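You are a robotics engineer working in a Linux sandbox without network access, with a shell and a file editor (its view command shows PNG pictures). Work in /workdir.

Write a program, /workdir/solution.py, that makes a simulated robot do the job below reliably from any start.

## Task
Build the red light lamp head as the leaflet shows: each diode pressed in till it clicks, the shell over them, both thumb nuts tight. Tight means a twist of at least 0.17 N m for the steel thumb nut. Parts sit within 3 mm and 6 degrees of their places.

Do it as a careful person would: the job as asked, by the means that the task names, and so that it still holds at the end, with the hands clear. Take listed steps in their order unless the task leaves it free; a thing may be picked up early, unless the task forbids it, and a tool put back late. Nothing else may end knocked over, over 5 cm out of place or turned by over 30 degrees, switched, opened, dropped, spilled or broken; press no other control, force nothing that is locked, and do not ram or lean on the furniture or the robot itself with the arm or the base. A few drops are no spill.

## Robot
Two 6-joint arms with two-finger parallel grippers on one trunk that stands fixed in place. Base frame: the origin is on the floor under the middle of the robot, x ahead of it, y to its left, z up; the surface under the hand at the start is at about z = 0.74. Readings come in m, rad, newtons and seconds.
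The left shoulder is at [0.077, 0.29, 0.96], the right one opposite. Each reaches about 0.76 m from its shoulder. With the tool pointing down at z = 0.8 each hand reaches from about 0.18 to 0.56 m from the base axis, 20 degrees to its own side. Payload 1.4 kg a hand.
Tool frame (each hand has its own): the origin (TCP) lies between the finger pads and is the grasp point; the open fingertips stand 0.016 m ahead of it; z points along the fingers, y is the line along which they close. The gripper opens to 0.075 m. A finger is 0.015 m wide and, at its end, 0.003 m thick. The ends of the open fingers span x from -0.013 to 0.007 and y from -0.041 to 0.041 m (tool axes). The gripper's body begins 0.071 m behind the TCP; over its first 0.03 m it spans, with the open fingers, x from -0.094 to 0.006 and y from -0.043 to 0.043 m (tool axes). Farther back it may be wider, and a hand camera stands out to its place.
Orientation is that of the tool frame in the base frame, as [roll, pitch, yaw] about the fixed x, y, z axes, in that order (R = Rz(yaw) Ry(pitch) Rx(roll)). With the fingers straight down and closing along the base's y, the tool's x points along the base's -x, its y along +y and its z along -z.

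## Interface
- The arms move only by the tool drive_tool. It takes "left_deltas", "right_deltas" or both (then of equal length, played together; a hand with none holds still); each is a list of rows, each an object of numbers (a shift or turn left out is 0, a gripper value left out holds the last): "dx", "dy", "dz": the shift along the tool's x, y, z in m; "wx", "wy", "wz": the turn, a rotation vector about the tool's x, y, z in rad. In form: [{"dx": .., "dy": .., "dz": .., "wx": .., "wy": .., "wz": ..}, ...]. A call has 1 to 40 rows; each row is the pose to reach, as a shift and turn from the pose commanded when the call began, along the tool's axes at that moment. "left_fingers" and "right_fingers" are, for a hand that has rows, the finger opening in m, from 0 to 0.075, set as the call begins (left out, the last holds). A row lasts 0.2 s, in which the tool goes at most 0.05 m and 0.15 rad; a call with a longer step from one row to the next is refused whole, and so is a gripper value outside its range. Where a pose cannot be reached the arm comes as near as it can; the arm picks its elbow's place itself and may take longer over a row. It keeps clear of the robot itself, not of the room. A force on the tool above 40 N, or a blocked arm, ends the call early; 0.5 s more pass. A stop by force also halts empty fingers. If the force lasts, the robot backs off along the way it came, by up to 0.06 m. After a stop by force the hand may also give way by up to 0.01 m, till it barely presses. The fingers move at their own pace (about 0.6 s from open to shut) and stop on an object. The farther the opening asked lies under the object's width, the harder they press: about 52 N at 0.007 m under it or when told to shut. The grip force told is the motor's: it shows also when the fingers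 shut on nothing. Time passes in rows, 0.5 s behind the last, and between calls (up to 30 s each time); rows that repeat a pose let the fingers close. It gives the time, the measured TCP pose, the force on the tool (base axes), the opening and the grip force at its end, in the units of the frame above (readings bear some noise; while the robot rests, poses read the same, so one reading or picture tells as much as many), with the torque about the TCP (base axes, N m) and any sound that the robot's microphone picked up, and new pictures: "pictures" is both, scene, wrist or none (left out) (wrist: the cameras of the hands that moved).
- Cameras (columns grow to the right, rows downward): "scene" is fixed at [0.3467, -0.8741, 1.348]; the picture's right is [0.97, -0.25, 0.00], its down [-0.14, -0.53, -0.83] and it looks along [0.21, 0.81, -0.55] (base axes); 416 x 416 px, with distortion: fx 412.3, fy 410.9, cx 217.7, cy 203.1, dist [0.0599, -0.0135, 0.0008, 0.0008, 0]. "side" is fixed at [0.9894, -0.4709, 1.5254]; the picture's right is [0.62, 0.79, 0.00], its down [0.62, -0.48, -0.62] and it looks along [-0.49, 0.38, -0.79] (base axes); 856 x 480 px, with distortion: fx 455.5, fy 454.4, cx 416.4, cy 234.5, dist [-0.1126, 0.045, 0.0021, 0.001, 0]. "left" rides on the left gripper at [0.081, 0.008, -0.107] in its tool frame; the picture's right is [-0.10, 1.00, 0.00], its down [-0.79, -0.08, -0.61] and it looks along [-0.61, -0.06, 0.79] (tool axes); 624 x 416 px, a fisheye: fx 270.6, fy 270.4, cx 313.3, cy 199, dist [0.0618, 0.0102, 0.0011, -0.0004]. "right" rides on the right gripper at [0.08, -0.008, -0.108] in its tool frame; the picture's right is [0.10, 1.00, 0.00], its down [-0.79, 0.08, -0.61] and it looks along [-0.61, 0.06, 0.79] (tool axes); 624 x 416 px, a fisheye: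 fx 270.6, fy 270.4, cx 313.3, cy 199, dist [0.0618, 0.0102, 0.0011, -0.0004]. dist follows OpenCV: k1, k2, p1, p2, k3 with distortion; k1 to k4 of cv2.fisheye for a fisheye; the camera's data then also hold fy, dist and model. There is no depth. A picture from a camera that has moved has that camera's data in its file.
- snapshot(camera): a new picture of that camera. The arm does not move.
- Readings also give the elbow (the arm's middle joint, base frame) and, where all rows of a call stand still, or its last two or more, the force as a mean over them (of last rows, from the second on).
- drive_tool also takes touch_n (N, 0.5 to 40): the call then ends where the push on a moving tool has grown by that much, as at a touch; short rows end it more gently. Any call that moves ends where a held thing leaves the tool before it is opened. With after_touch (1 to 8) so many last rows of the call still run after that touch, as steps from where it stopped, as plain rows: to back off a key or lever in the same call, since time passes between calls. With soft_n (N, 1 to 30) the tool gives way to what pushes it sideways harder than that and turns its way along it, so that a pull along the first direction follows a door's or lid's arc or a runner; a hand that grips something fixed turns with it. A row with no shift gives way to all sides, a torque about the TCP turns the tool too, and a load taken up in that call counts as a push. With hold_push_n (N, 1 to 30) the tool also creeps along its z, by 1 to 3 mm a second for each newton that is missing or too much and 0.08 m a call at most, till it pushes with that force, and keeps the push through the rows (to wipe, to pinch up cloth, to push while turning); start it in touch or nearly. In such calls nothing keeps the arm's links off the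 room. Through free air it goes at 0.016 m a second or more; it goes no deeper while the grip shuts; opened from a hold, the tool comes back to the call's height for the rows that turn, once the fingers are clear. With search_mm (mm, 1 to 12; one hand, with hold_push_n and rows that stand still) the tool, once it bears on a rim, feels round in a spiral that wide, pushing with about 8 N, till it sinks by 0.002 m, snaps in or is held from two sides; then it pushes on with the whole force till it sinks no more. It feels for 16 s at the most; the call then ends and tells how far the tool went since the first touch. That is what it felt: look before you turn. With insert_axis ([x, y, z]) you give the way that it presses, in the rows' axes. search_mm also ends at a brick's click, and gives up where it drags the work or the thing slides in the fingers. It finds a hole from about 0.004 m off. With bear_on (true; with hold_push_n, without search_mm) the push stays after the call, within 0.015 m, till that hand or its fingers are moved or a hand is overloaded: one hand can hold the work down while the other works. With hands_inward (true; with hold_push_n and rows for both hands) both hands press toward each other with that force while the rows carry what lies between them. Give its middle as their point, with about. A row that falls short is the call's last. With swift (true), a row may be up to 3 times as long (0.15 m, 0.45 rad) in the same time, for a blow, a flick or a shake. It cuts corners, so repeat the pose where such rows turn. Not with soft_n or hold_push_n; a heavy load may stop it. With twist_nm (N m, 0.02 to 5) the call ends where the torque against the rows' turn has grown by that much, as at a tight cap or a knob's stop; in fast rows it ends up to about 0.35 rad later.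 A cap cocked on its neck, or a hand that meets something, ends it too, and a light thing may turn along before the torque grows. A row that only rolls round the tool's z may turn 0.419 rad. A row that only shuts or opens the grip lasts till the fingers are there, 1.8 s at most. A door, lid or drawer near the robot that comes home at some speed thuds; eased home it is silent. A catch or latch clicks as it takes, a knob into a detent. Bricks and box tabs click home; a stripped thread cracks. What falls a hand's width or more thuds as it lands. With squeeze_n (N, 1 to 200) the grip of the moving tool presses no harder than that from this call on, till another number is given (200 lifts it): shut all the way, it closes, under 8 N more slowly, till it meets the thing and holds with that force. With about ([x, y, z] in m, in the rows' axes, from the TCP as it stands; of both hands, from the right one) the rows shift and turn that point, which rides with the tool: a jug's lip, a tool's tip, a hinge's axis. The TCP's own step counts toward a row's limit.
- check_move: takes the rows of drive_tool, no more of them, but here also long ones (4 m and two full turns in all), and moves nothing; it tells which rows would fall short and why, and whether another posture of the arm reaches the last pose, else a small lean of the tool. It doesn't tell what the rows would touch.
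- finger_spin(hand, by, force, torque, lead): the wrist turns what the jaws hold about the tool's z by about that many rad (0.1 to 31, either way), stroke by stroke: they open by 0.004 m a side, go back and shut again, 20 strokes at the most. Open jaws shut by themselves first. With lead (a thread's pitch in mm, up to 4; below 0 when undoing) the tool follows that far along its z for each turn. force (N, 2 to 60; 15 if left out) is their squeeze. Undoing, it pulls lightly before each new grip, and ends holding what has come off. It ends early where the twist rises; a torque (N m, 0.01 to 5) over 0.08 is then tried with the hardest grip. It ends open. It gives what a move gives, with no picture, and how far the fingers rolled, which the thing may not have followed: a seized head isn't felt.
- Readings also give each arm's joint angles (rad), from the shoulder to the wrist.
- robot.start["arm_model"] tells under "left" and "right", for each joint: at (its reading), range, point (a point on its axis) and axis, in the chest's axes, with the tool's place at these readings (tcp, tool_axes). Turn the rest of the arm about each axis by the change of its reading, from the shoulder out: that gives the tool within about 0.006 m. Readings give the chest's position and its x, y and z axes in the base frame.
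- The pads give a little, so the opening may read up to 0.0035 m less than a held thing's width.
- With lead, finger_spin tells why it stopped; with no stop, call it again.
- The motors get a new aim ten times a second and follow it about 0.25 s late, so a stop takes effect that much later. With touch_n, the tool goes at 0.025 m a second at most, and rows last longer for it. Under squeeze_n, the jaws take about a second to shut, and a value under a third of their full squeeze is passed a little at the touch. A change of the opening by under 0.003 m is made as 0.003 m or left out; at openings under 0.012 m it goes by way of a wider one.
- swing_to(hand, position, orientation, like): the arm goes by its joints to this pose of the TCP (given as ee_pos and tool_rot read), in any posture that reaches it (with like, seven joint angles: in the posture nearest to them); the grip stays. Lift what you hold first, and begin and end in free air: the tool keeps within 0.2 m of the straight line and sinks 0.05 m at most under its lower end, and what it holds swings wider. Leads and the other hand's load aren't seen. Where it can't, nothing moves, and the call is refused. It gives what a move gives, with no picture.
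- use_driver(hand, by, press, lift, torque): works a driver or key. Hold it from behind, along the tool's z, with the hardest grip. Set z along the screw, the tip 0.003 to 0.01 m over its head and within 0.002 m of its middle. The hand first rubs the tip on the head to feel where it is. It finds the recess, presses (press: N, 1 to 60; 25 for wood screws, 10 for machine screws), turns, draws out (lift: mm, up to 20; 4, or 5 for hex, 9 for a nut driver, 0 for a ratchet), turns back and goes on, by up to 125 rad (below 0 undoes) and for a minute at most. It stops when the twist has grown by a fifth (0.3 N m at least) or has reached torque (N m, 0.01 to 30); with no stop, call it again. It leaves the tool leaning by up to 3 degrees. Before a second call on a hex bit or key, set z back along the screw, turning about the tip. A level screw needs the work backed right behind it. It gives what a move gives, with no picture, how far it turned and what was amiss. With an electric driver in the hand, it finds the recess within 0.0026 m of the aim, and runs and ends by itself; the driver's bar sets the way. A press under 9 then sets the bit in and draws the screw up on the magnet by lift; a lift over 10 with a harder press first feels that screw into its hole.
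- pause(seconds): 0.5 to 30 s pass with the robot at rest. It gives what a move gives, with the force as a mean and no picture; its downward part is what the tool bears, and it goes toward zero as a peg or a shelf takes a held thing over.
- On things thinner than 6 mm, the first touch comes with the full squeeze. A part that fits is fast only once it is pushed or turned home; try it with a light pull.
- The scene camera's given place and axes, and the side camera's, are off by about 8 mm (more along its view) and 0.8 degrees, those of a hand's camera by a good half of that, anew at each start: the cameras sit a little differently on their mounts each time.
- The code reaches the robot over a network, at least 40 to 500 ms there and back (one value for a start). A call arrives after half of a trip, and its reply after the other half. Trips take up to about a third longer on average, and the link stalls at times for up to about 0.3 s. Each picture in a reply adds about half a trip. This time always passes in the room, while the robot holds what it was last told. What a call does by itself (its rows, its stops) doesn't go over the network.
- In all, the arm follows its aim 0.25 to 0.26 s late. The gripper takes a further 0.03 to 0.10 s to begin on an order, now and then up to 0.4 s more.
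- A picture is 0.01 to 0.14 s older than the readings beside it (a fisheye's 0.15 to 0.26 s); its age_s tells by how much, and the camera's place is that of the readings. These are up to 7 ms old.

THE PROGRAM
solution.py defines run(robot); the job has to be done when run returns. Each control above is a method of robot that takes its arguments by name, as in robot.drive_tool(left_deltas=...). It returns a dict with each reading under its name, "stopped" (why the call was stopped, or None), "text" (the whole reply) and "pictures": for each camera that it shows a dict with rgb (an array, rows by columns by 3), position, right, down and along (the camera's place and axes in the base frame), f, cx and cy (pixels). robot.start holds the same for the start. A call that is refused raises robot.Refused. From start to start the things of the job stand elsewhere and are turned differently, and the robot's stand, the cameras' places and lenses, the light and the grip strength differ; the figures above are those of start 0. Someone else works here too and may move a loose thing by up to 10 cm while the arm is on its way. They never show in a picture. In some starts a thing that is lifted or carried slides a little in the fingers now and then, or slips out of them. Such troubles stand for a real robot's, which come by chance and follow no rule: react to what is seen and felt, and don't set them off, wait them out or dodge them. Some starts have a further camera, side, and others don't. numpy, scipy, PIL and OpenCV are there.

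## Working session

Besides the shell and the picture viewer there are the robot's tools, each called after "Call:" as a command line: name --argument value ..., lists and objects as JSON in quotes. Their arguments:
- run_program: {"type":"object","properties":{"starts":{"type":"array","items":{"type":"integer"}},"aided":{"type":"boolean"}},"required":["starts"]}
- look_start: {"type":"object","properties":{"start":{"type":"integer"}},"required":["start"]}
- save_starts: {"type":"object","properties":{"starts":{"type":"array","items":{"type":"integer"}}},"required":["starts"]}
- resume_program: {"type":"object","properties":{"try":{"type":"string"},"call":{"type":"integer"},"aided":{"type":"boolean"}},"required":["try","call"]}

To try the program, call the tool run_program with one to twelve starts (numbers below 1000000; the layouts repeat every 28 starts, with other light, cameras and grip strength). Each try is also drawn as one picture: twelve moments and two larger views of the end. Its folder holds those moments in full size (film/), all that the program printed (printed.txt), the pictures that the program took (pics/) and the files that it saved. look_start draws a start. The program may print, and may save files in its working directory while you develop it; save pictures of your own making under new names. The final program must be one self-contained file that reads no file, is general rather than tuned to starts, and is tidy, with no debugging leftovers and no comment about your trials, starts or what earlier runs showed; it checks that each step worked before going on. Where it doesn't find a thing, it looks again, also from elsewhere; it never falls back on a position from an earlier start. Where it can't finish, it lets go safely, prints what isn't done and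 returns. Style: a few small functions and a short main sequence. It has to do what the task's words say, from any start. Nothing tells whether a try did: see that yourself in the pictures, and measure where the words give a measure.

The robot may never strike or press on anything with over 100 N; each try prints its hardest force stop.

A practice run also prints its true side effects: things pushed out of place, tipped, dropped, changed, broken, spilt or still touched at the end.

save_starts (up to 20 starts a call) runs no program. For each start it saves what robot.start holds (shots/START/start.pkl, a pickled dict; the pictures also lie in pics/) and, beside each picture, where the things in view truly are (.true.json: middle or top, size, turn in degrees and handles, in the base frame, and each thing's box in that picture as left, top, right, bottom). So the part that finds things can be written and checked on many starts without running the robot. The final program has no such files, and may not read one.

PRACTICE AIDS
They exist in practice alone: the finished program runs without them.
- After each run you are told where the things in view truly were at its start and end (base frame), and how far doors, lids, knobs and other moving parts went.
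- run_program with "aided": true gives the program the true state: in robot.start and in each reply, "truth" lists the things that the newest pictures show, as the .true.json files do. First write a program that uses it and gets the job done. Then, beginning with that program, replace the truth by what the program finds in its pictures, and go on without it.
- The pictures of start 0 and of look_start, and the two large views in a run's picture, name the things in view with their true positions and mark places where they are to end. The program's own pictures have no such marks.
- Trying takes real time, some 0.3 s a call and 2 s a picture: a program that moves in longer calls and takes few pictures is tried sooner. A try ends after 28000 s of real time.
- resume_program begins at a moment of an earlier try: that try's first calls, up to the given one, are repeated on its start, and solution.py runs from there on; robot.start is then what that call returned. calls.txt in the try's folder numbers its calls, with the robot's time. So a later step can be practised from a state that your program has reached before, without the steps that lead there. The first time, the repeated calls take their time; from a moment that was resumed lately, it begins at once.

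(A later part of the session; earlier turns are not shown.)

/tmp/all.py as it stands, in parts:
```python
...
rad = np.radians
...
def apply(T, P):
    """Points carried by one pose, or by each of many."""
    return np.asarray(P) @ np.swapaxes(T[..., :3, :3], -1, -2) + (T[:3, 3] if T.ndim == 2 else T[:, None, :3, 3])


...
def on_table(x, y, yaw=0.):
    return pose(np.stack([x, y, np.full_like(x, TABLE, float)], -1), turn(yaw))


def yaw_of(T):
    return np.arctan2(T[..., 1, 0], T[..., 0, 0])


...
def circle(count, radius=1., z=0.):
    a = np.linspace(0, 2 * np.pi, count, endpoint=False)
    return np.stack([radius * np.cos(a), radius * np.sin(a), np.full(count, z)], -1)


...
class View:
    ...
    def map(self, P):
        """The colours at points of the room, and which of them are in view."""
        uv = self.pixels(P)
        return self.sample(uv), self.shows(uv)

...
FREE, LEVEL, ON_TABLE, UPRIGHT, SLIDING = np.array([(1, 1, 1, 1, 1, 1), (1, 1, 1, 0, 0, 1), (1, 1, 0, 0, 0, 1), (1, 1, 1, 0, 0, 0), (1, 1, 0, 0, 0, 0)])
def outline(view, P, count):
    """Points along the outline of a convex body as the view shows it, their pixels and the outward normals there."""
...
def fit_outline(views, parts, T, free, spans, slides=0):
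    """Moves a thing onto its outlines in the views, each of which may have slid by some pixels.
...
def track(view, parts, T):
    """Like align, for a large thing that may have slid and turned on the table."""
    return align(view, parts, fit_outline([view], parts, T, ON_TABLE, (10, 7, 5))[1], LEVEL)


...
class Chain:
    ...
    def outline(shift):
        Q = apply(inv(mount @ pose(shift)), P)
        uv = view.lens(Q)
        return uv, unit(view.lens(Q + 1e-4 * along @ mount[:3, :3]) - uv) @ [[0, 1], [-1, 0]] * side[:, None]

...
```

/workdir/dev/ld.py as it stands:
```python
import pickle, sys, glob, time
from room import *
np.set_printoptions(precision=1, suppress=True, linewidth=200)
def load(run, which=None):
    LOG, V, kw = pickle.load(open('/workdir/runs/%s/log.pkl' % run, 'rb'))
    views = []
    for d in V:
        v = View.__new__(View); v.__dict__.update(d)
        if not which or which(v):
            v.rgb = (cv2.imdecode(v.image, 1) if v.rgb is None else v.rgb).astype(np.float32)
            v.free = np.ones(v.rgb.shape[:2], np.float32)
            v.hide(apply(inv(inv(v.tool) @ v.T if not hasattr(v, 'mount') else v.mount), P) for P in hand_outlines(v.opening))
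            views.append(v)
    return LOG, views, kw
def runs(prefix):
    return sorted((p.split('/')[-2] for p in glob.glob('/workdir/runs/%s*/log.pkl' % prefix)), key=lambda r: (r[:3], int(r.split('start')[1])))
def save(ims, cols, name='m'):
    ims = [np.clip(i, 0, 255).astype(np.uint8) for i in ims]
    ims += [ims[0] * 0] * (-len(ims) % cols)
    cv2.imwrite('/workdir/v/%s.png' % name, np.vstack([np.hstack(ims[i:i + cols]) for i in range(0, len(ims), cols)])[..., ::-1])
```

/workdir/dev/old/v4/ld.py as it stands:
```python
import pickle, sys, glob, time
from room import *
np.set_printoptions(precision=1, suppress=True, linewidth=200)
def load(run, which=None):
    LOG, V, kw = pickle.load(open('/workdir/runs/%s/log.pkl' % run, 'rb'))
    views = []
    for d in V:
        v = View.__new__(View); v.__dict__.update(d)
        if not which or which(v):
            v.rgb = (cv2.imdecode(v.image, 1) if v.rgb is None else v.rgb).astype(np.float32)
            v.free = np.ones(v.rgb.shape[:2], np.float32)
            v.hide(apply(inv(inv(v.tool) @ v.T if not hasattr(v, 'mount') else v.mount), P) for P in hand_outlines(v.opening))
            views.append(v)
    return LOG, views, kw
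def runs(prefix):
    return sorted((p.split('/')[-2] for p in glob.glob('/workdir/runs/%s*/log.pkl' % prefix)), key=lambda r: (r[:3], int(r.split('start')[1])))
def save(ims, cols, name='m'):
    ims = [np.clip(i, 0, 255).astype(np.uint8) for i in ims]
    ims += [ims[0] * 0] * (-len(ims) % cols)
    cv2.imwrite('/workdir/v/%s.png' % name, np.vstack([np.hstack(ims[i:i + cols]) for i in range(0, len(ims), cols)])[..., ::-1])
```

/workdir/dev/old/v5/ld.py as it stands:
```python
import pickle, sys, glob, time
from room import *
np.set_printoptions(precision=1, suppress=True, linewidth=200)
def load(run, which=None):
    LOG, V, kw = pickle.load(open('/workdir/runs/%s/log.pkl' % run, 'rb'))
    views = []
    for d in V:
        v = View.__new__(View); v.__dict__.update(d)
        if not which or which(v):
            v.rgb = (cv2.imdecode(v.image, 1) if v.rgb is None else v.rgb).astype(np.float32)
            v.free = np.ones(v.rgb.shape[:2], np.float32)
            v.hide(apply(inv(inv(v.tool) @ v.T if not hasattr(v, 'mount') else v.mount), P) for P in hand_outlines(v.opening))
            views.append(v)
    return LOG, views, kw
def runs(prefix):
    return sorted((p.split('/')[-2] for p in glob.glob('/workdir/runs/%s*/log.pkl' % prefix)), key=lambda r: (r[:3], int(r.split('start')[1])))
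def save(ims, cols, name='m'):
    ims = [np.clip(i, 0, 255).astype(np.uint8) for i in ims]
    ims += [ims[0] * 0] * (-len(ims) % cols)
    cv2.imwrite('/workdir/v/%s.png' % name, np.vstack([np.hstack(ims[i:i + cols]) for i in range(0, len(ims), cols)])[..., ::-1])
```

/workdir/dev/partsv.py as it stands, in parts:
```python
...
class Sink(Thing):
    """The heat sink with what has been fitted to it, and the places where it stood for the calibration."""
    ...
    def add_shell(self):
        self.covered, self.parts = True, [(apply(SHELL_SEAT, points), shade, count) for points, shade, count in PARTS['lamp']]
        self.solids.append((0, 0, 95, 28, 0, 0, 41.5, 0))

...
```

```bash
cd /workdir/dev; cat shell.py calib.py; grep -n "stroke to\|first turn\|dropped" ../runs/032_start*/notes.txt | cut -c1-170 | head -130
```

```text
from diodes import *

# ---------------------------------------------------------------- step 4: the shell

def seat_poses(sink, grasp):
    """The hand's poses at which the shell, held by this grasp, is home either way round."""
    return sink.T @ SHELL_SEAT @ pose(R=turn([0, np.pi])) @ inv(grasp)


def take_shell(arm, sink):
    """Looks closely at the loose shell and takes it across its width; tells whether it came along."""
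    for shell in of_kind(arm.things, 'shell'):
        match, T = fit_shell(arm.survey(apply(shell.T, shell.corners(4)), 2, 0.2), shell.T)
        say('   shell %.2f' % match, T[:3, 3] * 1e3, T[:3, 2] * 57, np.degrees(yaw_of(T)))  #dbg
        shell.T = pose(T[:3, 3], turn(yaw_of(T))) if T[2, 2] > np.cos(rad(3)) else T
        grasps, awkward = long_grasps(SHELL_HALF, (0.006, 0.008, 0.01))
        grasps, awkward = np.r_[grasps, grasps], np.r_[awkward, awkward + 1] + 100 * np.tile(grasps[:, 2, 3], 2)
        openings, poses = np.repeat([0.072, 0.064], len(grasps) // 2), shell.T @ inv(grasps)
        further = lambda k: [arm.rate(poses[[i]], hand_points(openings[i]), 0.003, [shell])[0]
                             + arm.rate(seat_poses(sink, grasps[i]), BODY, 0.02).min() for i in k]
        k = arm.choose(poses, awkward, further) if match > 0.45 else None

        def sighted(view):
            match, T = track(view, PARTS['shell'], shell.T)
            say('   shell last look %.2f' % match)  #dbg
            return T if match > 0.45 else None

        if k is not None:
            say('   plan', grasps[k][:3, 3] * 1e3, 'tilt %.0f' % np.degrees(np.arcsin(-poses[k][2, 0])), openings[k], arm.cost)  #dbg
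            shell.grasp, shell.width = grasps[k], 2 * BOARD_HALF[1]
            return take(arm, shell, openings[k], 30, sighted)
    return False


def aim_shell(arm, sink):
    """Holds the shell beside the sink and sees both in one picture; gives the hand's pose for putting it home, or None."""
    shell, homes = arm.held, seat_poses(sink, arm.held.grasp)
    way, side = (a.astype(int) for a in grid((0, 1), (-1, 1)))
    poses = shifted(homes[way], UP * 0.04 + np.outer(side, sink.T[:3, 1]) * 0.09)
    points = np.r_[BODY, apply(shell.grasp, shell.corners(4))]
    k = arm.choose(poses, 0 * way, lambda k: arm.rate(poses[k], points, 0.015) + arm.rate(homes[way[k]], BODY, 0.02))
    if k is None:
        return None
    arm.travel(poses[k])
    view = arm.look()
    match, T = fit_shell([view], arm.T @ shell.grasp)
    say('   in hand %.2f' % match, untwist(inv(arm.T @ shell.grasp) @ T) * [1e3, 1e3, 1e3, 57, 57, 57])  #dbg
    shell.grasp = inv(arm.T) @ T if match > 0.45 else shell.grasp
    view.free *= cv2.fillPoly(np.ones_like(view.free), [outline(view, apply(T, shell.corners(4) * 1.05), 80)[1].astype(np.int32)], 0)
    S = search_sink(view, sink, 0.12)
    say('   sink beside %.2f' % sink.match)  #dbg
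    return None if S is None else shifted(seat_poses(sink, shell.grasp)[way[k]], S[:3, 3] - sink.at)


def lower_shell(arm, home):
    """Feels the held shell onto the studs and over the diodes, and lets go if it went all the way."""
    arm.move(shifted(home, UP * 0.04), pace=0.01)
    arm.move(shifted(home, UP * 0.031), pace=0.004)
    arm.settle(shifted(home, UP * 0.031), 0.0005)
    check_shell(arm)  #dbg
    down = (-UP @ arm.T[:3, :3]).tolist()
    for _ in range(2):
        if holds(arm) and arm.T[2, 3] - home[2, 3] > 0.003:
            arm.push(10, search_mm=4, insert_axis=down)
            say('   lowered', (arm.T - home)[:3, 3] * 1e3, arm.force)  #dbg
    if holds(arm) and arm.T[2, 3] - home[2, 3] < 0.003:
        arm.push(1.5)
        let_go(arm, 0.07)
        return True
    arm.rise(home[2, 3] + 0.045 - arm.T[2, 3])
    return False


def shell_is_home(arm, sink):
    """Whether the shell shows level on the board, with the diodes in its holes."""
    seat = sink.T @ SHELL_SEAT
    match, T = fit_shell(arm.survey(apply(seat, SOCKETS * [1.5, 1.5, 0]), 2, 0.17), seat, 'lamp')
    say('   home? %.2f' % match, untwist(inv(seat) @ T) * [1e3, 1e3, 1e3, 57, 57, 57])  #dbg
    return match > 0.5 and abs(T[2, 3] - seat[2, 3]) < 0.003 and T[2, 2] > np.cos(rad(2.5))


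def lay_shell_down(arm):
    places, cost = free_places(arm.things, BOARD_HALF + [0, 0.014])
    poses = shifted(places, UP * SHELL_HALF) @ inv(arm.held.grasp)
    k = arm.choose(poses, cost, lambda k: arm.rate(poses[k], hand_points(OPEN), 0.003))
    if k is None:
        raise Stuck('no free place was found for the shell')
    set_down(arm, poses[k])


def fit_the_shell(left, right, sink):
    TAG[0] = 'shell'  #dbg
    for attempt in range(6):
        if attempt:
            survey(left, sink)
        draw_sink_near(left, right, sink)
        for _ in range(4 * take_shell(right, sink)):
            home = aim_shell(right, sink)
            if home is None or not holds(right) or lower_shell(right, home) or not holds(right):
                break
        if holds(right):
            lay_shell_down(right)
        elif not of_kind(right.things, 'shell') and shell_is_home(right, sink):
            sink.add_shell()
            say('DONE shell', 'real %.0f' % (time.time() - T0))  #dbg
            return
    raise Stuck('the shell could not be put over the diodes')
from arm import *

# ---------------------------------------------------------------- step 1: find the heat sink, and calibrate on it

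def spot_sink(robot, arms, sink):
    """Finds the sink's rough place in whichever cameras show it; tells whether any did."""
    for arm in arms:
        arm.park()
    views = [View(robot.snapshot(camera=name)['pictures'][name]) for name in robot.start['pictures'] if name in ('scene', 'side')]
    found = [find_rectangle([view], green, BOARD_HALF, BOARD_TOP, (0.45, -0.1), (0.2, 0.3)) for view in views + [arm.look() for arm in arms]]
    found = [S for score, S in sorted(found, key=lambda f: -f[0]) if score > 0.45]
    sink.T = min(found, key=lambda S: sum(norm(S[:3, 3] - other[:3, 3]) for other in found), default=sink.T)
    return bool(found)


def calibration_poses(arm, S, count):
    """Poses as unlike as may be from which the hand's camera sees the sink; none if the arm has to stretch for them."""
    heading, tilt, roll = (np.random.uniform(-1, 1, (20000, 3)) * [3.1, 0.9, 0.25]).T
    T = pose(S[:3, 3] + np.random.uniform([-0.22, -0.2, 0.095], [0.2, 0.2, 0.17], (20000, 3)),
             facing(heading, tilt) @ rot(np.outer(roll, [1, 0, 0])))
    camera, q = T @ arm.model.nominal_mount, arm.chain.solve(T)[0]
    hand, seen = apply(T, np.r_[BODY, [[0, 0, 0]]]), apply(inv(camera), apply(S, SOCKETS))
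    good = (arm.model.room(T) > 0.1) & (q[:, 2] > 1) & (hand[..., 2].min(1) > TABLE + 0.09) & (hand[..., 0].max(1) < 0.6) \
        & (norm(seen).max(1) < 0.32) & (abs(arm.model.lens.lens(seen) - [312, 95]) < [170, 70]).all((1, 2)) \
        & (unit(camera[:, :3, 3] - S[:3, 3])[:, 2] > 0.45)
    good[good] = clearance([], T[good], hand_points(OPEN)) > 0.025
    found, chosen = q[good], [arm.q]
    arm.good = found  #dbg
    for _ in range(count * (len(found) > 120)):
        chosen.append(found[norm((found[:, None] - chosen) * [2, 2, 1.5, 1, 1, 0.6]).min(1).argmax()])
    return [arm.chain.fk(q) for q in sorted(chosen[1:], key=lambda q: q[5])]


def sight_sink(arm, S):
    """Pictures of the sink for the calibration; the first set also shows where the fingers are."""
    views = []
    for T in calibration_poses(arm, S, 5 if arm.model.sightings else 9):
        arm.travel(T, fingers=OPEN)
        views.append(arm.look())
    if views and not arm.model.sightings:
        arm.model.fingers = find_fingers(views, arm.model.nominal_mount, arm.opening)
    return views


def sightings_in(views, model, places, within):
    """What the views show of the sink near the last of its places."""
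    S, sightings = places[-1], []
    for view in views:
        view.T = model.tool(view.q) @ model.mount()
        rough = find_rectangle([view], green, BOARD_HALF, BOARD_TOP, S[:2, 3], (0.04, 0.04))[1] if within > 0.02 else S
        found = track_sink(view, nearer_twin(rough, S))
        if found and norm(found[0][:3, 3] - S[:3, 3]) < within and norm(untwist(inv(S) @ found[0])[3:]) < 5 * within:
            sightings.append(model.sighting(view.q, inv(view.T) @ found[0], found[1], len(places) - 1))
    return sightings


def calibrate_arms(arms, sink, find):
    """Learns from many pictures of the sink, which find locates, how the hands that reach it and their cameras truly stand."""
    models = [arm.model for arm in arms]
    before = [(model.x, model.sightings) for model in models]
    for _ in range(4):
        if not find():
            continue
        views, places = [sight_sink(arm, sink.T) for arm in arms], sink.places + [sink.T]
        for within in (0.07, 0.012, 0.004):
            new = [sightings_in(own, model, places, within) for own, model in zip(views, models)]
            for model, (_, earlier), added in zip(models, before, new):
                model.sightings = earlier + added
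            places = calibrate(models, places)
        say('cal t=%.0f' % arms[0].reply['clock'], [(len(a.good), len(v), len(n), round(float(a.model.misses(a.model.x, places).std()), 2)) for a, v, n in zip(arms, views, new)], places[-1][:2, 3] * 1e3, np.degrees(yaw_of(places[-1])))  #dbg
        if any(new) and all(len(added) >= 0.6 * len(own) and model.misses(model.x, places).std() < 1.6 for model, own, added in zip(models, views, new)):
            sink.T, sink.places = places[-1], places
            return
        for model, state in zip(models, before):
            model.x, model.sightings = state
    raise Stuck('the heat sink was not found')
../runs/032_start1/notes.txt:175:   dropped [-1.3 -0.3 -2.9] [1.3 1.4 6.1]
../runs/032_start1/notes.txt:176:   first turn 3.1 [-1.7  0.4 -3.2] [ 2.  -1.8  6.7] [10. -6.  0.]
../runs/032_start1/notes.txt:178:   stroke to 6.3 [-1.2  1.  -0.4] [ 0.7 -1.5  5.8] Mz 0.03
../runs/032_start1/notes.txt:180:   stroke to 9.4 [-0.8  0.9 -0.9] [-0.2 -0.4  7.2] Mz -0.03
../runs/032_start1/notes.txt:182:   stroke to 12.6 [-0.5  0.9 -1.4] [ 1.1 -0.4  3.7] Mz -0.01
../runs/032_start1/notes.txt:184:   stroke to 15.7 [-1.   1.7 -1.4] [0.4 0.9 5.2] Mz 0.01
../runs/032_start1/notes.txt:186:   stroke to 18.9 [-0.4  0.6 -1.1] [-1.  -1.4  6.2] Mz -0.04
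../runs/032_start1/notes.txt:189:   stroke to 22.0 [-1.   0.8 -0.6] [ 2.4 -0.5  4. ] Mz 0.02
../runs/032_start1/notes.txt:192:   stroke to 25.2 [-1.1  0.6 -0.8] [ 0.7 -0.3  4.5] Mz 0.09
../runs/032_start1/notes.txt:194:   stroke to 28.4 [-0.9  1.9 -0.5] [ 0.  -2.3  7. ] Mz 0.00
../runs/032_start1/notes.txt:196:   stroke to 30.0 [-1.  -0.7 -1.3] [-0.1  0.6  4.7] Mz -0.03
../runs/032_start1/notes.txt:332:   dropped [ 0.2 -0.2 -4.1] [-0.2 -0.6  8. ]
../runs/032_start1/notes.txt:333:   first turn 4.0 [-2.7  3.6 -4.7] [ 1.2 -2.1  8. ] [ 16. -31.   5.]
../runs/032_start1/notes.txt:335:   stroke to 8.0 [-1.7  2.  -1.8] [-1.1 -1.1  6. ] Mz -0.02
../runs/032_start1/notes.txt:337:   stroke to 12.0 [-1.7  2.6 -1.2] [1.  1.2 5. ] Mz 0.01
../runs/032_start1/notes.txt:339:   stroke to 16.0 [-2.   2.6 -1. ] [-0.6  0.8  4.7] Mz 0.00
../runs/032_start1/notes.txt:341:   stroke to 19.9 [-1.4  2.5 -1.6] [-0.7  1.   5.7] Mz -0.05
../runs/032_start1/notes.txt:343:   stroke to 23.9 [-1.3  2.4 -1. ] [-3.2 -0.5  5.8] Mz 0.06
../runs/032_start1/notes.txt:345:   stroke to 27.9 [-1.5  2.7 -1. ] [2.1 0.8 6.4] Mz 0.02
../runs/032_start1/notes.txt:347:   stroke to 30.0 [-2.9 -0.7 -1.3] [-2.  0.  4.] Mz -0.01
../runs/032_start2/notes.txt:157:   dropped [-0.8  1.4 -2. ] [0.2 0.8 1.4]
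../runs/032_start2/notes.txt:158:   first turn 3.2 [-1.4  2.  -2.8] [ 0.5 -2.   6.2] [10. -6.  0.]
../runs/032_start2/notes.txt:160:   stroke to 6.4 [-0.6  1.6 -0.4] [-0.1 -0.8  4.7] Mz 0.02
../runs/032_start2/notes.txt:162:   stroke to 9.5 [-1.4  2.7 -0.7] [0.6 0.8 5.7] Mz -0.02
../runs/032_start2/notes.txt:164:   stroke to 12.7 [-0.8  1.5 -0.8] [0.4 0.7 6.3] Mz 0.03
../runs/032_start2/notes.txt:166:   stroke to 15.9 [-1.   2.  -0.9] [ 0.6 -0.8  5.2] Mz 0.02
../runs/032_start2/notes.txt:168:   stroke to 19.0 [-1.5  3.1 -1.5] [-1.2  0.8  1.5] Mz -0.01
../runs/032_start2/notes.txt:170:   stroke to 22.2 [-0.5  1.5 -0.9] [ 0.2 -0.7  7.3] Mz 0.02
../runs/032_start2/notes.txt:172:   stroke to 25.3 [-0.4  1.6 -1.2] [ 1.2 -0.7  7.6] Mz 0.01
../runs/032_start2/notes.txt:174:   stroke to 28.5 [-0.1  1.3 -1. ] [0.5 1.5 5.9] Mz -0.01
../runs/032_start2/notes.txt:176:   stroke to 30.0 [-0.8 -0.4 -0.8] [0.5 0.8 5.2] Mz 0.03
../runs/032_start2/notes.txt:303:   dropped [-5.5  0.9 -2.7] [ 0.1 -1.   2.5]
../runs/032_start2/notes.txt:304:   first turn 4.0 [-5.9  1.6 -4.1] [-0.6 -1.7  4.7] [  1. -27.   7.]
../runs/032_start2/notes.txt:306:   stroke to 8.0 [-2.9  2.2 -3.6] [-0.5 -0.6  4.4] Mz -0.02
../runs/032_start2/notes.txt:308:   stroke to 12.0 [-1.6  2.7 -1.9] [-0.1  0.1  7.1] Mz 0.00
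../runs/032_start2/notes.txt:311:   stroke to 16.0 [-0.7  0.4 -1.6] [-0.3 -2.   5.3] Mz 0.01
../runs/032_start2/notes.txt:313:   stroke to 20.0 [-1.2  1.9 -1. ] [0.8 1.4 5.3] Mz 0.01
../runs/032_start2/notes.txt:315:   stroke to 23.9 [-1.5  2.2 -1.3] [-0.5 -0.7  6.6] Mz 0.02
../runs/032_start2/notes.txt:317:   stroke to 27.9 [-1.5  2.3 -1.7] [0.5 1.2 6.5] Mz -0.01
../runs/032_start2/notes.txt:319:   stroke to 30.0 [-1.6 -0.4 -1.4] [-1.1 -1.   4.7] Mz -0.03
../runs/032_start4/notes.txt:166:   dropped [-2.   0.1 -5.5] [ 0.7 -0.6  8.8]
../runs/032_start4/notes.txt:167:   first turn 4.0 [-3.1  1.4 -5.9] [ 2.3 -4.3  8. ] [ 1. -9.  3.]
../runs/032_start4/notes.txt:169:   stroke to 8.0 [-1.7  2.1 -0.9] [-0.9 -0.6  7.6] Mz -0.01
../runs/032_start4/notes.txt:171:   stroke to 12.0 [-1.6  2.2 -1.3] [1.  0.8 5.3] Mz 0.03
../runs/032_start4/notes.txt:173:   stroke to 16.0 [-2.   3.  -1.6] [-1.3  0.4  6.6] Mz 0.02
../runs/032_start4/notes.txt:175:   stroke to 20.0 [-2.   3.2 -1.6] [0.  0.  5.1] Mz 0.03
../runs/032_start4/notes.txt:177:   stroke to 24.1 [-2.1  3.7 -1.5] [-1.9  0.5  8.7] Mz 0.03
../runs/032_start4/notes.txt:179:   stroke to 28.1 [-2.2  3.  -1.4] [-0.4 -0.3  7.6] Mz 0.04
../runs/032_start4/notes.txt:181:   stroke to 30.0 [-3.1 -1.6 -1.6] [-0.5  1.5  6.5] Mz 0.00
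../runs/032_start5/notes.txt:247:   dropped [-0.4 -0.9 -3.7] [-3.2 -0.8  7. ]
../runs/032_start5/notes.txt:248:   first turn 4.0 [-2.2  0.4 -5. ] [-0.9 -2.1  7.9] [-23. -19.   2.]
../runs/032_start5/notes.txt:250:   stroke to 8.1 [-2.1  2.1 -1.5] [-1.3 -0.7  5.1] Mz 0.07
../runs/032_start5/notes.txt:252:   stroke to 12.2 [-1.9  2.9 -1.9] [-0.6 -0.8  7. ] Mz 0.06
../runs/032_start5/notes.txt:254:   stroke to 16.3 [-2.1  2.8 -0.7] [-0.7 -1.1  7.6] Mz 0.00
../runs/032_start5/notes.txt:256:   stroke to 20.4 [-1.7  2.2 -1.3] [-0.6  0.3  5.7] Mz 0.06
../runs/032_start5/notes.txt:258:   stroke to 24.5 [-2.2  2.6 -1.8] [0.7 1.2 4.5] Mz 0.01
../runs/032_start5/notes.txt:260:   stroke to 28.5 [-2.2  2.5 -1.5] [-0.3 -1.7  7.4] Mz -0.04
../runs/032_start5/notes.txt:262:   stroke to 30.0 [-2.  -3.3 -0.9] [-0.7  1.2  5.6] Mz 0.01
```

```bash
cd /workdir/dev; mkdir -p old/v6; cp *.py old/v6/; sed -n 170,230p ../runs/032_start1/notes.txt | cut -c1-220; grep -c "no lamp" ../runs/032_start*/notes.txt; cat cam.py
```

```text
nut0 t=1362 v187 steel [ 319.3 -200.2  747. ] tilt 0 az 0 m 0.00 tries -2 ('true', [6.3, 0.8, 0.0], 0)
   plan right lean 0 at [ 0.  0. 12.] w 0.0246 0.014 tilt -0 roll 0 cost 0.7 of 0.8
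   take: seen shift [ 0.6  0.3 -0. ] miss [ 0.1  0.3 -0.3  0.3 -0.1  0.1] F [-0.1  0.7  0.4]
   hover miss [-0.1  0.4 -0.   0.   0.2  0. ] true offset [ 1.  -0.5 13.5] 1
   [t=1395.5 nut0] ['the right tool went since the first touch: [-0.0003, 0.0001, -0.0007]']
   dropped [-1.3 -0.3 -2.9] [1.3 1.4 6.1]
   first turn 3.1 [-1.7  0.4 -3.2] [ 2.  -1.8  6.7] [10. -6.  0.]
   regrip t=1412 match 0.69 yaw 60.7 [ 254.3 -108.8  808.8] [([0.288, -0.043, 0.767], 60.0, 0), ([0.248, -0.11, 0.792], 73.0, 0)]
   stroke to 6.3 [-1.2  1.  -0.4] [ 0.7 -1.5  5.8] Mz 0.03
   regrip t=1435 match 0.67 yaw 60.6 [ 254.4 -108.9  808.3] [([0.288, -0.043, 0.767], 60.0, 0), ([0.248, -0.11, 0.792], -108.0, 0)]
   stroke to 9.4 [-0.8  0.9 -0.9] [-0.2 -0.4  7.2] Mz -0.03
   regrip t=1457 match 0.68 yaw 60.7 [ 254.6 -108.9  808.2] [([0.288, -0.043, 0.767], 60.0, 0), ([0.249, -0.11, 0.792], 71.0, 0)]
   stroke to 12.6 [-0.5  0.9 -1.4] [ 1.1 -0.4  3.7] Mz -0.01
   regrip t=1480 match 0.68 yaw 60.8 [ 255.1 -109.   807.4] [([0.288, -0.042, 0.767], 60.0, 0), ([0.249, -0.11, 0.791], -109.0, 0)]
   stroke to 15.7 [-1.   1.7 -1.4] [0.4 0.9 5.2] Mz 0.01
   regrip t=1503 match 0.67 yaw 61.0 [ 255.4 -109.   807. ] [([0.288, -0.042, 0.767], 60.0, 0), ([0.249, -0.11, 0.791], 71.0, 0)]
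   stroke to 18.9 [-0.4  0.6 -1.1] [-1.  -1.4  6.2] Mz -0.04
   no lamp 0.13
   regrip t=1534 match 0.70 yaw 60.9 [ 256.3 -109.3  806.3] [([0.289, -0.043, 0.767], 60.0, 0), ([0.25, -0.11, 0.79], -109.0, 0)]
   stroke to 22.0 [-1.   0.8 -0.6] [ 2.4 -0.5  4. ] Mz 0.02
   no lamp 0.12
   regrip t=1564 match 0.66 yaw 61.1 [ 256.1 -108.8  806.1] [([0.289, -0.042, 0.767], 61.0, 0), ([0.25, -0.11, 0.79], 70.0, 0)]
   stroke to 25.2 [-1.1  0.6 -0.8] [ 0.7 -0.3  4.5] Mz 0.09
   regrip t=1586 match 0.64 yaw 61.1 [ 256.1 -109.3  806.1] [([0.289, -0.042, 0.767], 61.0, 0), ([0.25, -0.11, 0.79], -110.0, 0)]
   stroke to 28.4 [-0.9  1.9 -0.5] [ 0.  -2.3  7. ] Mz 0.00
   regrip t=1609 match 0.69 yaw 61.3 [ 256.4 -109.2  805.5] [([0.289, -0.042, 0.767], 61.0, 0), ([0.251, -0.11, 0.789], 69.0, 0)]
   stroke to 30.0 [-1.  -0.7 -1.3] [-0.1  0.6  4.7] Mz -0.03
   regrip t=1627 match 0.61 yaw 61.5 [ 256.7 -109.8  805.3] [([0.289, -0.042, 0.767], 61.0, 0), ([0.251, -0.11, 0.789], -21.0, 0)]
   step 0.29 turned 30.3 along 0.6 match 0.50 [-1.4 -2.3 -2.6] [-2.1  2.9 27.5] Mz 0.06 open 23.7 [([0.289, -0.042, 0.767], 61.0, 0), ([0.251, -0.11, 0.789], -38.0, 0)]
   step 0.29 turned 30.6 along 0.6 match 0.63 [-1.5 -1.4 -2.8] [-0.6  2.3 25.7] Mz 0.01 open 23.7 [([0.289, -0.042, 0.767], 61.0, 0), ([0.251, -0.11, 0.789], -55.0, 0)]
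   step 0.30 turned 30.9 along 0.6 match 0.58 [-2.4 -1.6 -3.5] [-1.1  2.1 26.6] Mz 0.05 open 23.7 [([0.289, -0.042, 0.767], 61.0, 0), ([0.251, -0.11, 0.789], -73.0, 0)]
   step 0.29 turned 31.2 along 0.5 match 0.54 [-2.4 -0.4 -3. ] [ 1.   0.8 26.1] Mz 0.04 open 23.7 [([0.289, -0.042, 0.767], 61.0, 0), ([0.251, -0.11, 0.789], -90.0, 0)]
   step 0.30 turned 31.5 along 0.7 match 0.67 [-2.4  0.1 -3.2] [ 1.9 -0.2 25.4] Mz -0.03 open 23.7 [([0.289, -0.042, 0.767], 61.0, 0), ([0.251, -0.11, 0.789], -107.0, 0)]
   step 0.29 turned 31.8 along 0.7 match 0.37 [-2.8  0.9 -3.8] [ 0.4 -1.3 28. ] Mz 0.00 open 23.7 [([0.289, -0.042, 0.767], 61.0, 0), ([0.251, -0.11, 0.789], -124.0, 0)]
   regrip t=1655 match 0.69 yaw 61.3 [ 256.4 -109.4  804.9] [([0.289, -0.042, 0.767], 61.0, 0), ([0.251, -0.11, 0.789], -125.0, 0)]
   step 0.30 turned 32.1 along 0.4 match 0.52 [-2.  -2.3 -2. ] [-1.6  4.  25.1] Mz 0.01 open 23.7 [([0.289, -0.042, 0.767], 61.0, 0), ([0.251, -0.11, 0.789], -141.0, 0)]
   step 0.29 turned 32.4 along 0.4 match 0.64 [-1.6 -1.3 -2. ] [-0.7  1.5 25.5] Mz 0.04 open 23.7 [([0.289, -0.042, 0.767], 61.0, 0), ([0.251, -0.11, 0.789], -158.0, 0)]
   step 0.30 turned 32.7 along 0.5 match 0.56 [-2.2 -1.7 -2.3] [ 0.2  2.5 26.6] Mz 0.05 open 23.7 [([0.289, -0.042, 0.767], 61.0, 0), ([0.251, -0.11, 0.789], -175.0, 0)]
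   step 0.29 turned 32.9 along 0.3 match 0.55 [-1.3  0.4 -1.6] [ 0.4 -0.3 27.1] Mz 0.02 open 23.7 [([0.289, -0.042, 0.767], 61.0, 0), ([0.251, -0.11, 0.789], 169.0, 0)]
   step 0.30 turned 33.2 along 0.4 match 0.59 [-2.4 -0.4 -2.4] [ 2.3 -0.3 26.1] Mz 0.01 open 23.7 [([0.289, -0.042, 0.767], 61.0, 0), ([0.251, -0.11, 0.788], 152.0, 0)]
   step 0.30 turned 33.5 along 0.4 match 0.44 [-1.7  0.7 -2.4] [ 2.8 -2.8 25.8] Mz 0.00 open 23.7 [([0.289, -0.042, 0.767], 61.0, 0), ([0.251, -0.11, 0.788], 135.0, 0)]
   regrip t=1683 match 0.68 yaw 61.3 [ 256.3 -109.1  804.4] [([0.289, -0.042, 0.767], 61.0, 0), ([0.251, -0.11, 0.788], 135.0, 0)]
   step 0.29 turned 33.8 along 0.4 match 0.57 [-1.2 -1.5 -2.4] [-3.7  2.4 27.2] Mz 0.02 open 22.9 [([0.289, -0.042, 0.767], 61.0, 0), ([0.251, -0.111, 0.788], 122.0, 0)]
   step 0.30 turned 34.1 along 0.3 match 0.60 [-1.6 -1.1 -2.4] [-0.8  2.2 27.1] Mz 0.03 open 22.9 [([0.289, -0.042, 0.767], 61.0, 0), ([0.251, -0.111, 0.788], 105.0, 0)]
   step 0.30 turned 34.4 along 0.5 match 0.55 [-1.4 -1.1 -2.9] [-0.2  1.8 27.7] Mz 0.04 open 22.9 [([0.289, -0.042, 0.767], 61.0, 0), ([0.251, -0.111, 0.788], 88.0, 0)]
   step 0.29 turned 34.7 along 0.2 match 0.61 [-2.5 -0.9 -2.8] [ 2.   1.6 27.1] Mz -0.02 open 22.9 [([0.289, -0.042, 0.767], 61.0, 0), ([0.251, -0.111, 0.788], 72.0, 0)]
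   step 0.30 turned 35.0 along 0.3 match 0.53 [-2.  -0.2 -3.1] [ 1.6 -0.5 28.1] Mz 0.02 open 22.9 [([0.289, -0.042, 0.767], 61.0, 0), ([0.251, -0.111, 0.788], 55.0, 0)]
   step 0.30 turned 35.3 along 0.3 match 0.42 [-1.4  0.4 -3. ] [ 1.4 -2.5 28.4] Mz 0.04 open 22.9 [([0.289, -0.042, 0.767], 61.0, 0), ([0.251, -0.111, 0.788], 38.0, 0)]
   regrip t=1712 match 0.69 yaw 61.2 [ 256.3 -109.7  804.2] [([0.289, -0.042, 0.767], 61.0, 0), ([0.251, -0.11, 0.788], 38.0, 0)]
   step 0.29 turned 35.6 along 0.2 match 0.53 [-1.5 -2.4 -2.5] [-0.5  3.  25.5] Mz 0.03 open 23.1 [([0.289, -0.042, 0.767], 61.0, 0), ([0.251, -0.11, 0.788], 20.0, 0)]
   step 0.30 turned 35.9 along 0.2 match 0.55 [-1.6 -1.5 -2.8] [-2.6  2.5 26.1] Mz 0.05 open 22.9 [([0.289, -0.042, 0.767], 61.0, 0), ([0.251, -0.11, 0.788], 1.0, 0)]
   step 0.29 turned 36.2 along 0.5 match 0.55 [-1.5 -0.7 -2.5] [ 1.3  1.2 26.7] Mz 0.05 open 22.9 [([0.289, -0.042, 0.767], 61.0, 0), ([0.251, -0.11, 0.788], -16.0, 0)]
   step 0.29 turned 36.5 along 0.3 match 0.54 [-1.7  0.1 -2.6] [ 1.  -0.2 26.3] Mz 0.06 open 22.9 [([0.289, -0.042, 0.767], 61.0, 0), ([0.251, -0.11, 0.788], -33.0, 0)]
   step 0.30 turned 36.8 along 0.4 match 0.55 [-2.2  0.7 -3.2] [ 0.9 -0.5 26.8] Mz 0.00 open 22.9 [([0.289, -0.042, 0.767], 61.0, 0), ([0.251, -0.11, 0.788], -51.0, 0)]
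   step 0.29 turned 37.1 along 0.4 match 0.43 [-2.6  1.  -3.4] [ 2.1 -0.6 28.1] Mz 0.02 open 22.9 [([0.289, -0.042, 0.767], 61.0, 0), ([0.251, -0.11, 0.788], -68.0, 0)]
   regrip t=1742 match 0.68 yaw 61.2 [ 256.2 -109.3  803.8] [([0.289, -0.042, 0.767], 61.0, 0), ([0.251, -0.11, 0.788], -68.0, 0)]
   step 0.29 turned 37.4 along 0.3 match 0.57 [-1.2 -1.9 -2.6] [-1.6  4.1 25.8] Mz 0.06 open 23.1 [([0.289, -0.042, 0.767], 61.0, 0), ([0.251, -0.111, 0.788], -87.0, 0)]
   step 0.28 turned 37.7 along 0.3 match 0.62 [-1.  -1.1 -2.5] [-0.2  1.5 26.6] Mz 0.20 open 23.1 [([0.289, -0.042, 0.767], 61.0, 0), ([0.251, -0.111, 0.788], -103.0, 0)]
   step 0.28 turned 37.9 along 0.7 match 0.54 [-1.3 -1.4 -2.8] [ 1.2  1.  26.4] Mz 0.38 open 23.1 [([0.289, -0.043, 0.767], 61.0, 0), ([0.251, -0.111, 0.788], -119.0, 0)]
   step 0.29 turned 38.2 along 0.5 match 0.55 [-0.3 -0.2 -3.8] [ 1.4  0.  25.1] Mz 0.36 open 23.7 [([0.289, -0.043, 0.767], 61.0, 0), ([0.251, -0.111, 0.788], -127.0, 0)]
   step 0.33 turned 38.6 along 0.4 match 0.57 [-1.  1. -7.] [ 0.6 -2.  26.4] Mz -0.01 open 22.9 [([0.289, -0.043, 0.767], 61.0, 0), ([0.251, -0.111, 0.788], -127.0, 0)]
../runs/032_start1/notes.txt:5
../runs/032_start2/notes.txt:1
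../runs/032_start4/notes.txt:0
../runs/032_start5/notes.txt:0
from geom import *

# ---------------------------------------------------------------- pictures

class View:
    """A picture with its lens, the camera's pose T, and the pixels that the robot's own hand leaves free."""

    def __init__(self, pic):
        self.rgb = np.asarray(pic['rgb'], np.float32)
        self.free = np.ones(self.rgb.shape[:2], np.float32)
        self.f, self.c = np.array([pic['f'], pic['fy']]), np.array([pic['cx'], pic['cy']])
        self.dist, self.fisheye = np.asarray(pic['dist'], float), pic['model'] == 'fisheye'
        axes = np.array([pic['right'], pic['down'], pic['along']]).T
        self.T = pose(pic['position'], Rotation.from_matrix(axes).as_matrix())

    @property
    def eye(self):
        return self.T[:3, 3]

    def lens(self, P):
        """Pixels of points given in the camera's frame."""
        k = self.dist
        if self.fisheye:
            r = norm(P[..., :2]) + 1e-12
            t = np.arctan2(r, P[..., 2])
            s = t * t
            xy = P[..., :2] * (t * (1 + s * (k[0] + s * (k[1] + s * (k[2] + s * k[3])))) / r)[..., None]
        else:
            x, y = np.moveaxis(np.clip(P[..., :2] / np.maximum(P[..., 2:], 1e-3), -1.5, 1.5), -1, 0)
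            s = x * x + y * y
            g = 1 + s * (k[0] + s * (k[1] + s * k[4])) + 2 * k[2] * y + 2 * k[3] * x
            xy = np.stack([x * g + k[3] * s, y * g + k[2] * s], -1)
        return xy * self.f + self.c

    def pixels(self, P):
        return self.lens((P - self.eye) @ self.T[:3, :3])

    def sample(self, uv, image=None):
        """Values of the picture, or of an image of its size, at these pixels."""
        image = self.rgb if image is None else image
        flat = np.asarray(uv, np.float32).reshape(-1, uv.shape[-2], 2)
        return cv2.remap(image, flat, None, cv2.INTER_LINEAR).reshape(uv.shape[:-1] + image.shape[2:])

    def shows(self, uv):
        return self.sample(uv, self.free) > 0.99

    def map(self, P):
        """The colours at points of the room, and which of them are in view."""
        uv = self.pixels(P)
        return self.sample(uv), self.shows(uv)

    def hide(self, outlines):
        """Marks the dark corners, and what lies within outlines given in the camera's frame, as not in view."""
        self.free = cv2.circle(self.free * 0, tuple(map(int, self.c)), 290, 1, -1)
        for P in outlines:
            P = np.concatenate([np.linspace(a, b, 8) for a, b in zip(P, np.roll(P, -1, 0))])
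            cv2.fillPoly(self.free, [self.lens(P).round().astype(np.int32)], 0)
        self.free = cv2.erode(self.free, np.ones((7, 7)))


def plane(frame, z, half, step):
    """A grid of points at the height z of a frame."""
    X, Y = np.meshgrid(*(np.arange(-round(h / step), round(h / step) + 1) * step for h in half))
    return apply(frame, np.stack([X, Y, np.full_like(X, z)], -1))


def mean_map(views, P, feature):
    """A feature of the pictures at a grid of points, as the mean over the views that show each."""
    maps = [view.map(P) for view in views]
    return (sum(feature(rgb) * seen for rgb, seen in maps) / (sum(seen for _, seen in maps) + 0.01)).astype(np.float32)


def find_rectangle(views, feature, half, z, around, reach):
    """How well and where a rectangle at the height z shows as a patch of a feature, within reach of a place."""
    step, margin, best = 4 * MM, 0.02, (-np.inf, 0, 0, 0)
    P = plane(on_table(*around), z, np.add(reach, 0.12), step)
    image, within = mean_map(views, P, feature), (abs(P[..., :2] - around) <= reach).all(-1)
    for yaw in rad(np.arange(-90, 90, 3)):
        beyond = (abs(plane(pose(R=turn(-yaw)), 0, [norm(half + margin)] * 2, step)[..., :2]) - half).max(-1)
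        inner, outer = beyond < 0, abs(beyond - margin / 2) < margin / 2
        score = cv2.filter2D(image, -1, inner / inner.sum() - 0.7 * outer / outer.sum(), borderType=cv2.BORDER_CONSTANT) * within
        best = max(best, (score.max(), *P.reshape(-1, 3)[score.argmax(), :2], yaw))
    return best[0], on_table(*best[1:])


def nearer_twin(T, like):
    """Of a pose and the same turned half round, the one that lies more like another."""
    return T if T[:3, 0] @ like[:3, 0] > 0 else T @ pose(R=turn(np.pi))
```

```bash
cd /workdir/dev; cat > a21.py <<'E'
from ld import *
from partsv import *
LOG, V, kw = load('032_start1', lambda v: 1495 < v.clock < 1590)
S = on_table(*kw['S'][:2,3], yaw_of(kw['S']))
print([(v.n, round(v.clock)) for v in V], kw['S'][:3,3], np.degrees(yaw_of(kw['S'])))
sink = Sink(); sink.add_shell()
ims=[]
for v in V[:6]:
    S = on_table(0.2945,-0.041, rad(61))
    T1 = fit_outline([v], sink.parts, S, ON_TABLE, (10,7,5))
    m, T = track(v, sink.parts, S)
    print(v.n, round(T1[0],2), T1[1][:3,3]*1e3, np.degrees(yaw_of(T1[1])), T1[2], round(m,2), T[:3,3]*1e3, np.degrees(yaw_of(T)))
    im = v.rgb.copy().astype(np.uint8)
    for P,sh,c in sink.parts:
        for u in outline(v, apply(S,P), c)[1]: cv2.circle(im, tuple(map(int,u)), 1, (0,255,0), -1)
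    ims.append(im)
save(ims,2)
E
python3 a21.py
```

```text
[(195, 1503), (196, 1526), (197, 1530), (198, 1534), (199, 1556), (200, 1561), (201, 1564), (202, 1586)] [ 0.3 -0.1  0.7] 32.600290369109175
195 0.32 [293.3 -42.9 740. ] 61.45891690279725 [[-0.2  1.3]] 0.67 [293.2 -40.8 740. ] 60.97584832885351
196 0.34 [293.2 -44.7 740. ] 61.231913159053725 [[-0.9  2.2]] 0.46 [293.1 -45.6 743.8] 61.7257258143742
197 0.73 [293.7 -40.9 740. ] 60.92662982696309 [[-0.5 -0.5]] 0.77 [294.  -40.9 739.3] 60.89950739898421
198 0.37 [294.6 -42.6 740. ] 61.49283655197329 [[0.  0.7]] 0.7 [294.2 -41.2 739.7] 60.87677621317519
199 0.31 [294.3 -43.  740. ] 61.72266351726227 [[-0.3  1.3]] 0.44 [293.5 -45.  743.5] 61.93215744131835
200 0.73 [293.1 -40.8 740. ] 61.11439731232205 [[-0.7 -0.1]] 0.79 [293.4 -40.5 739.6] 61.12555590648752
```

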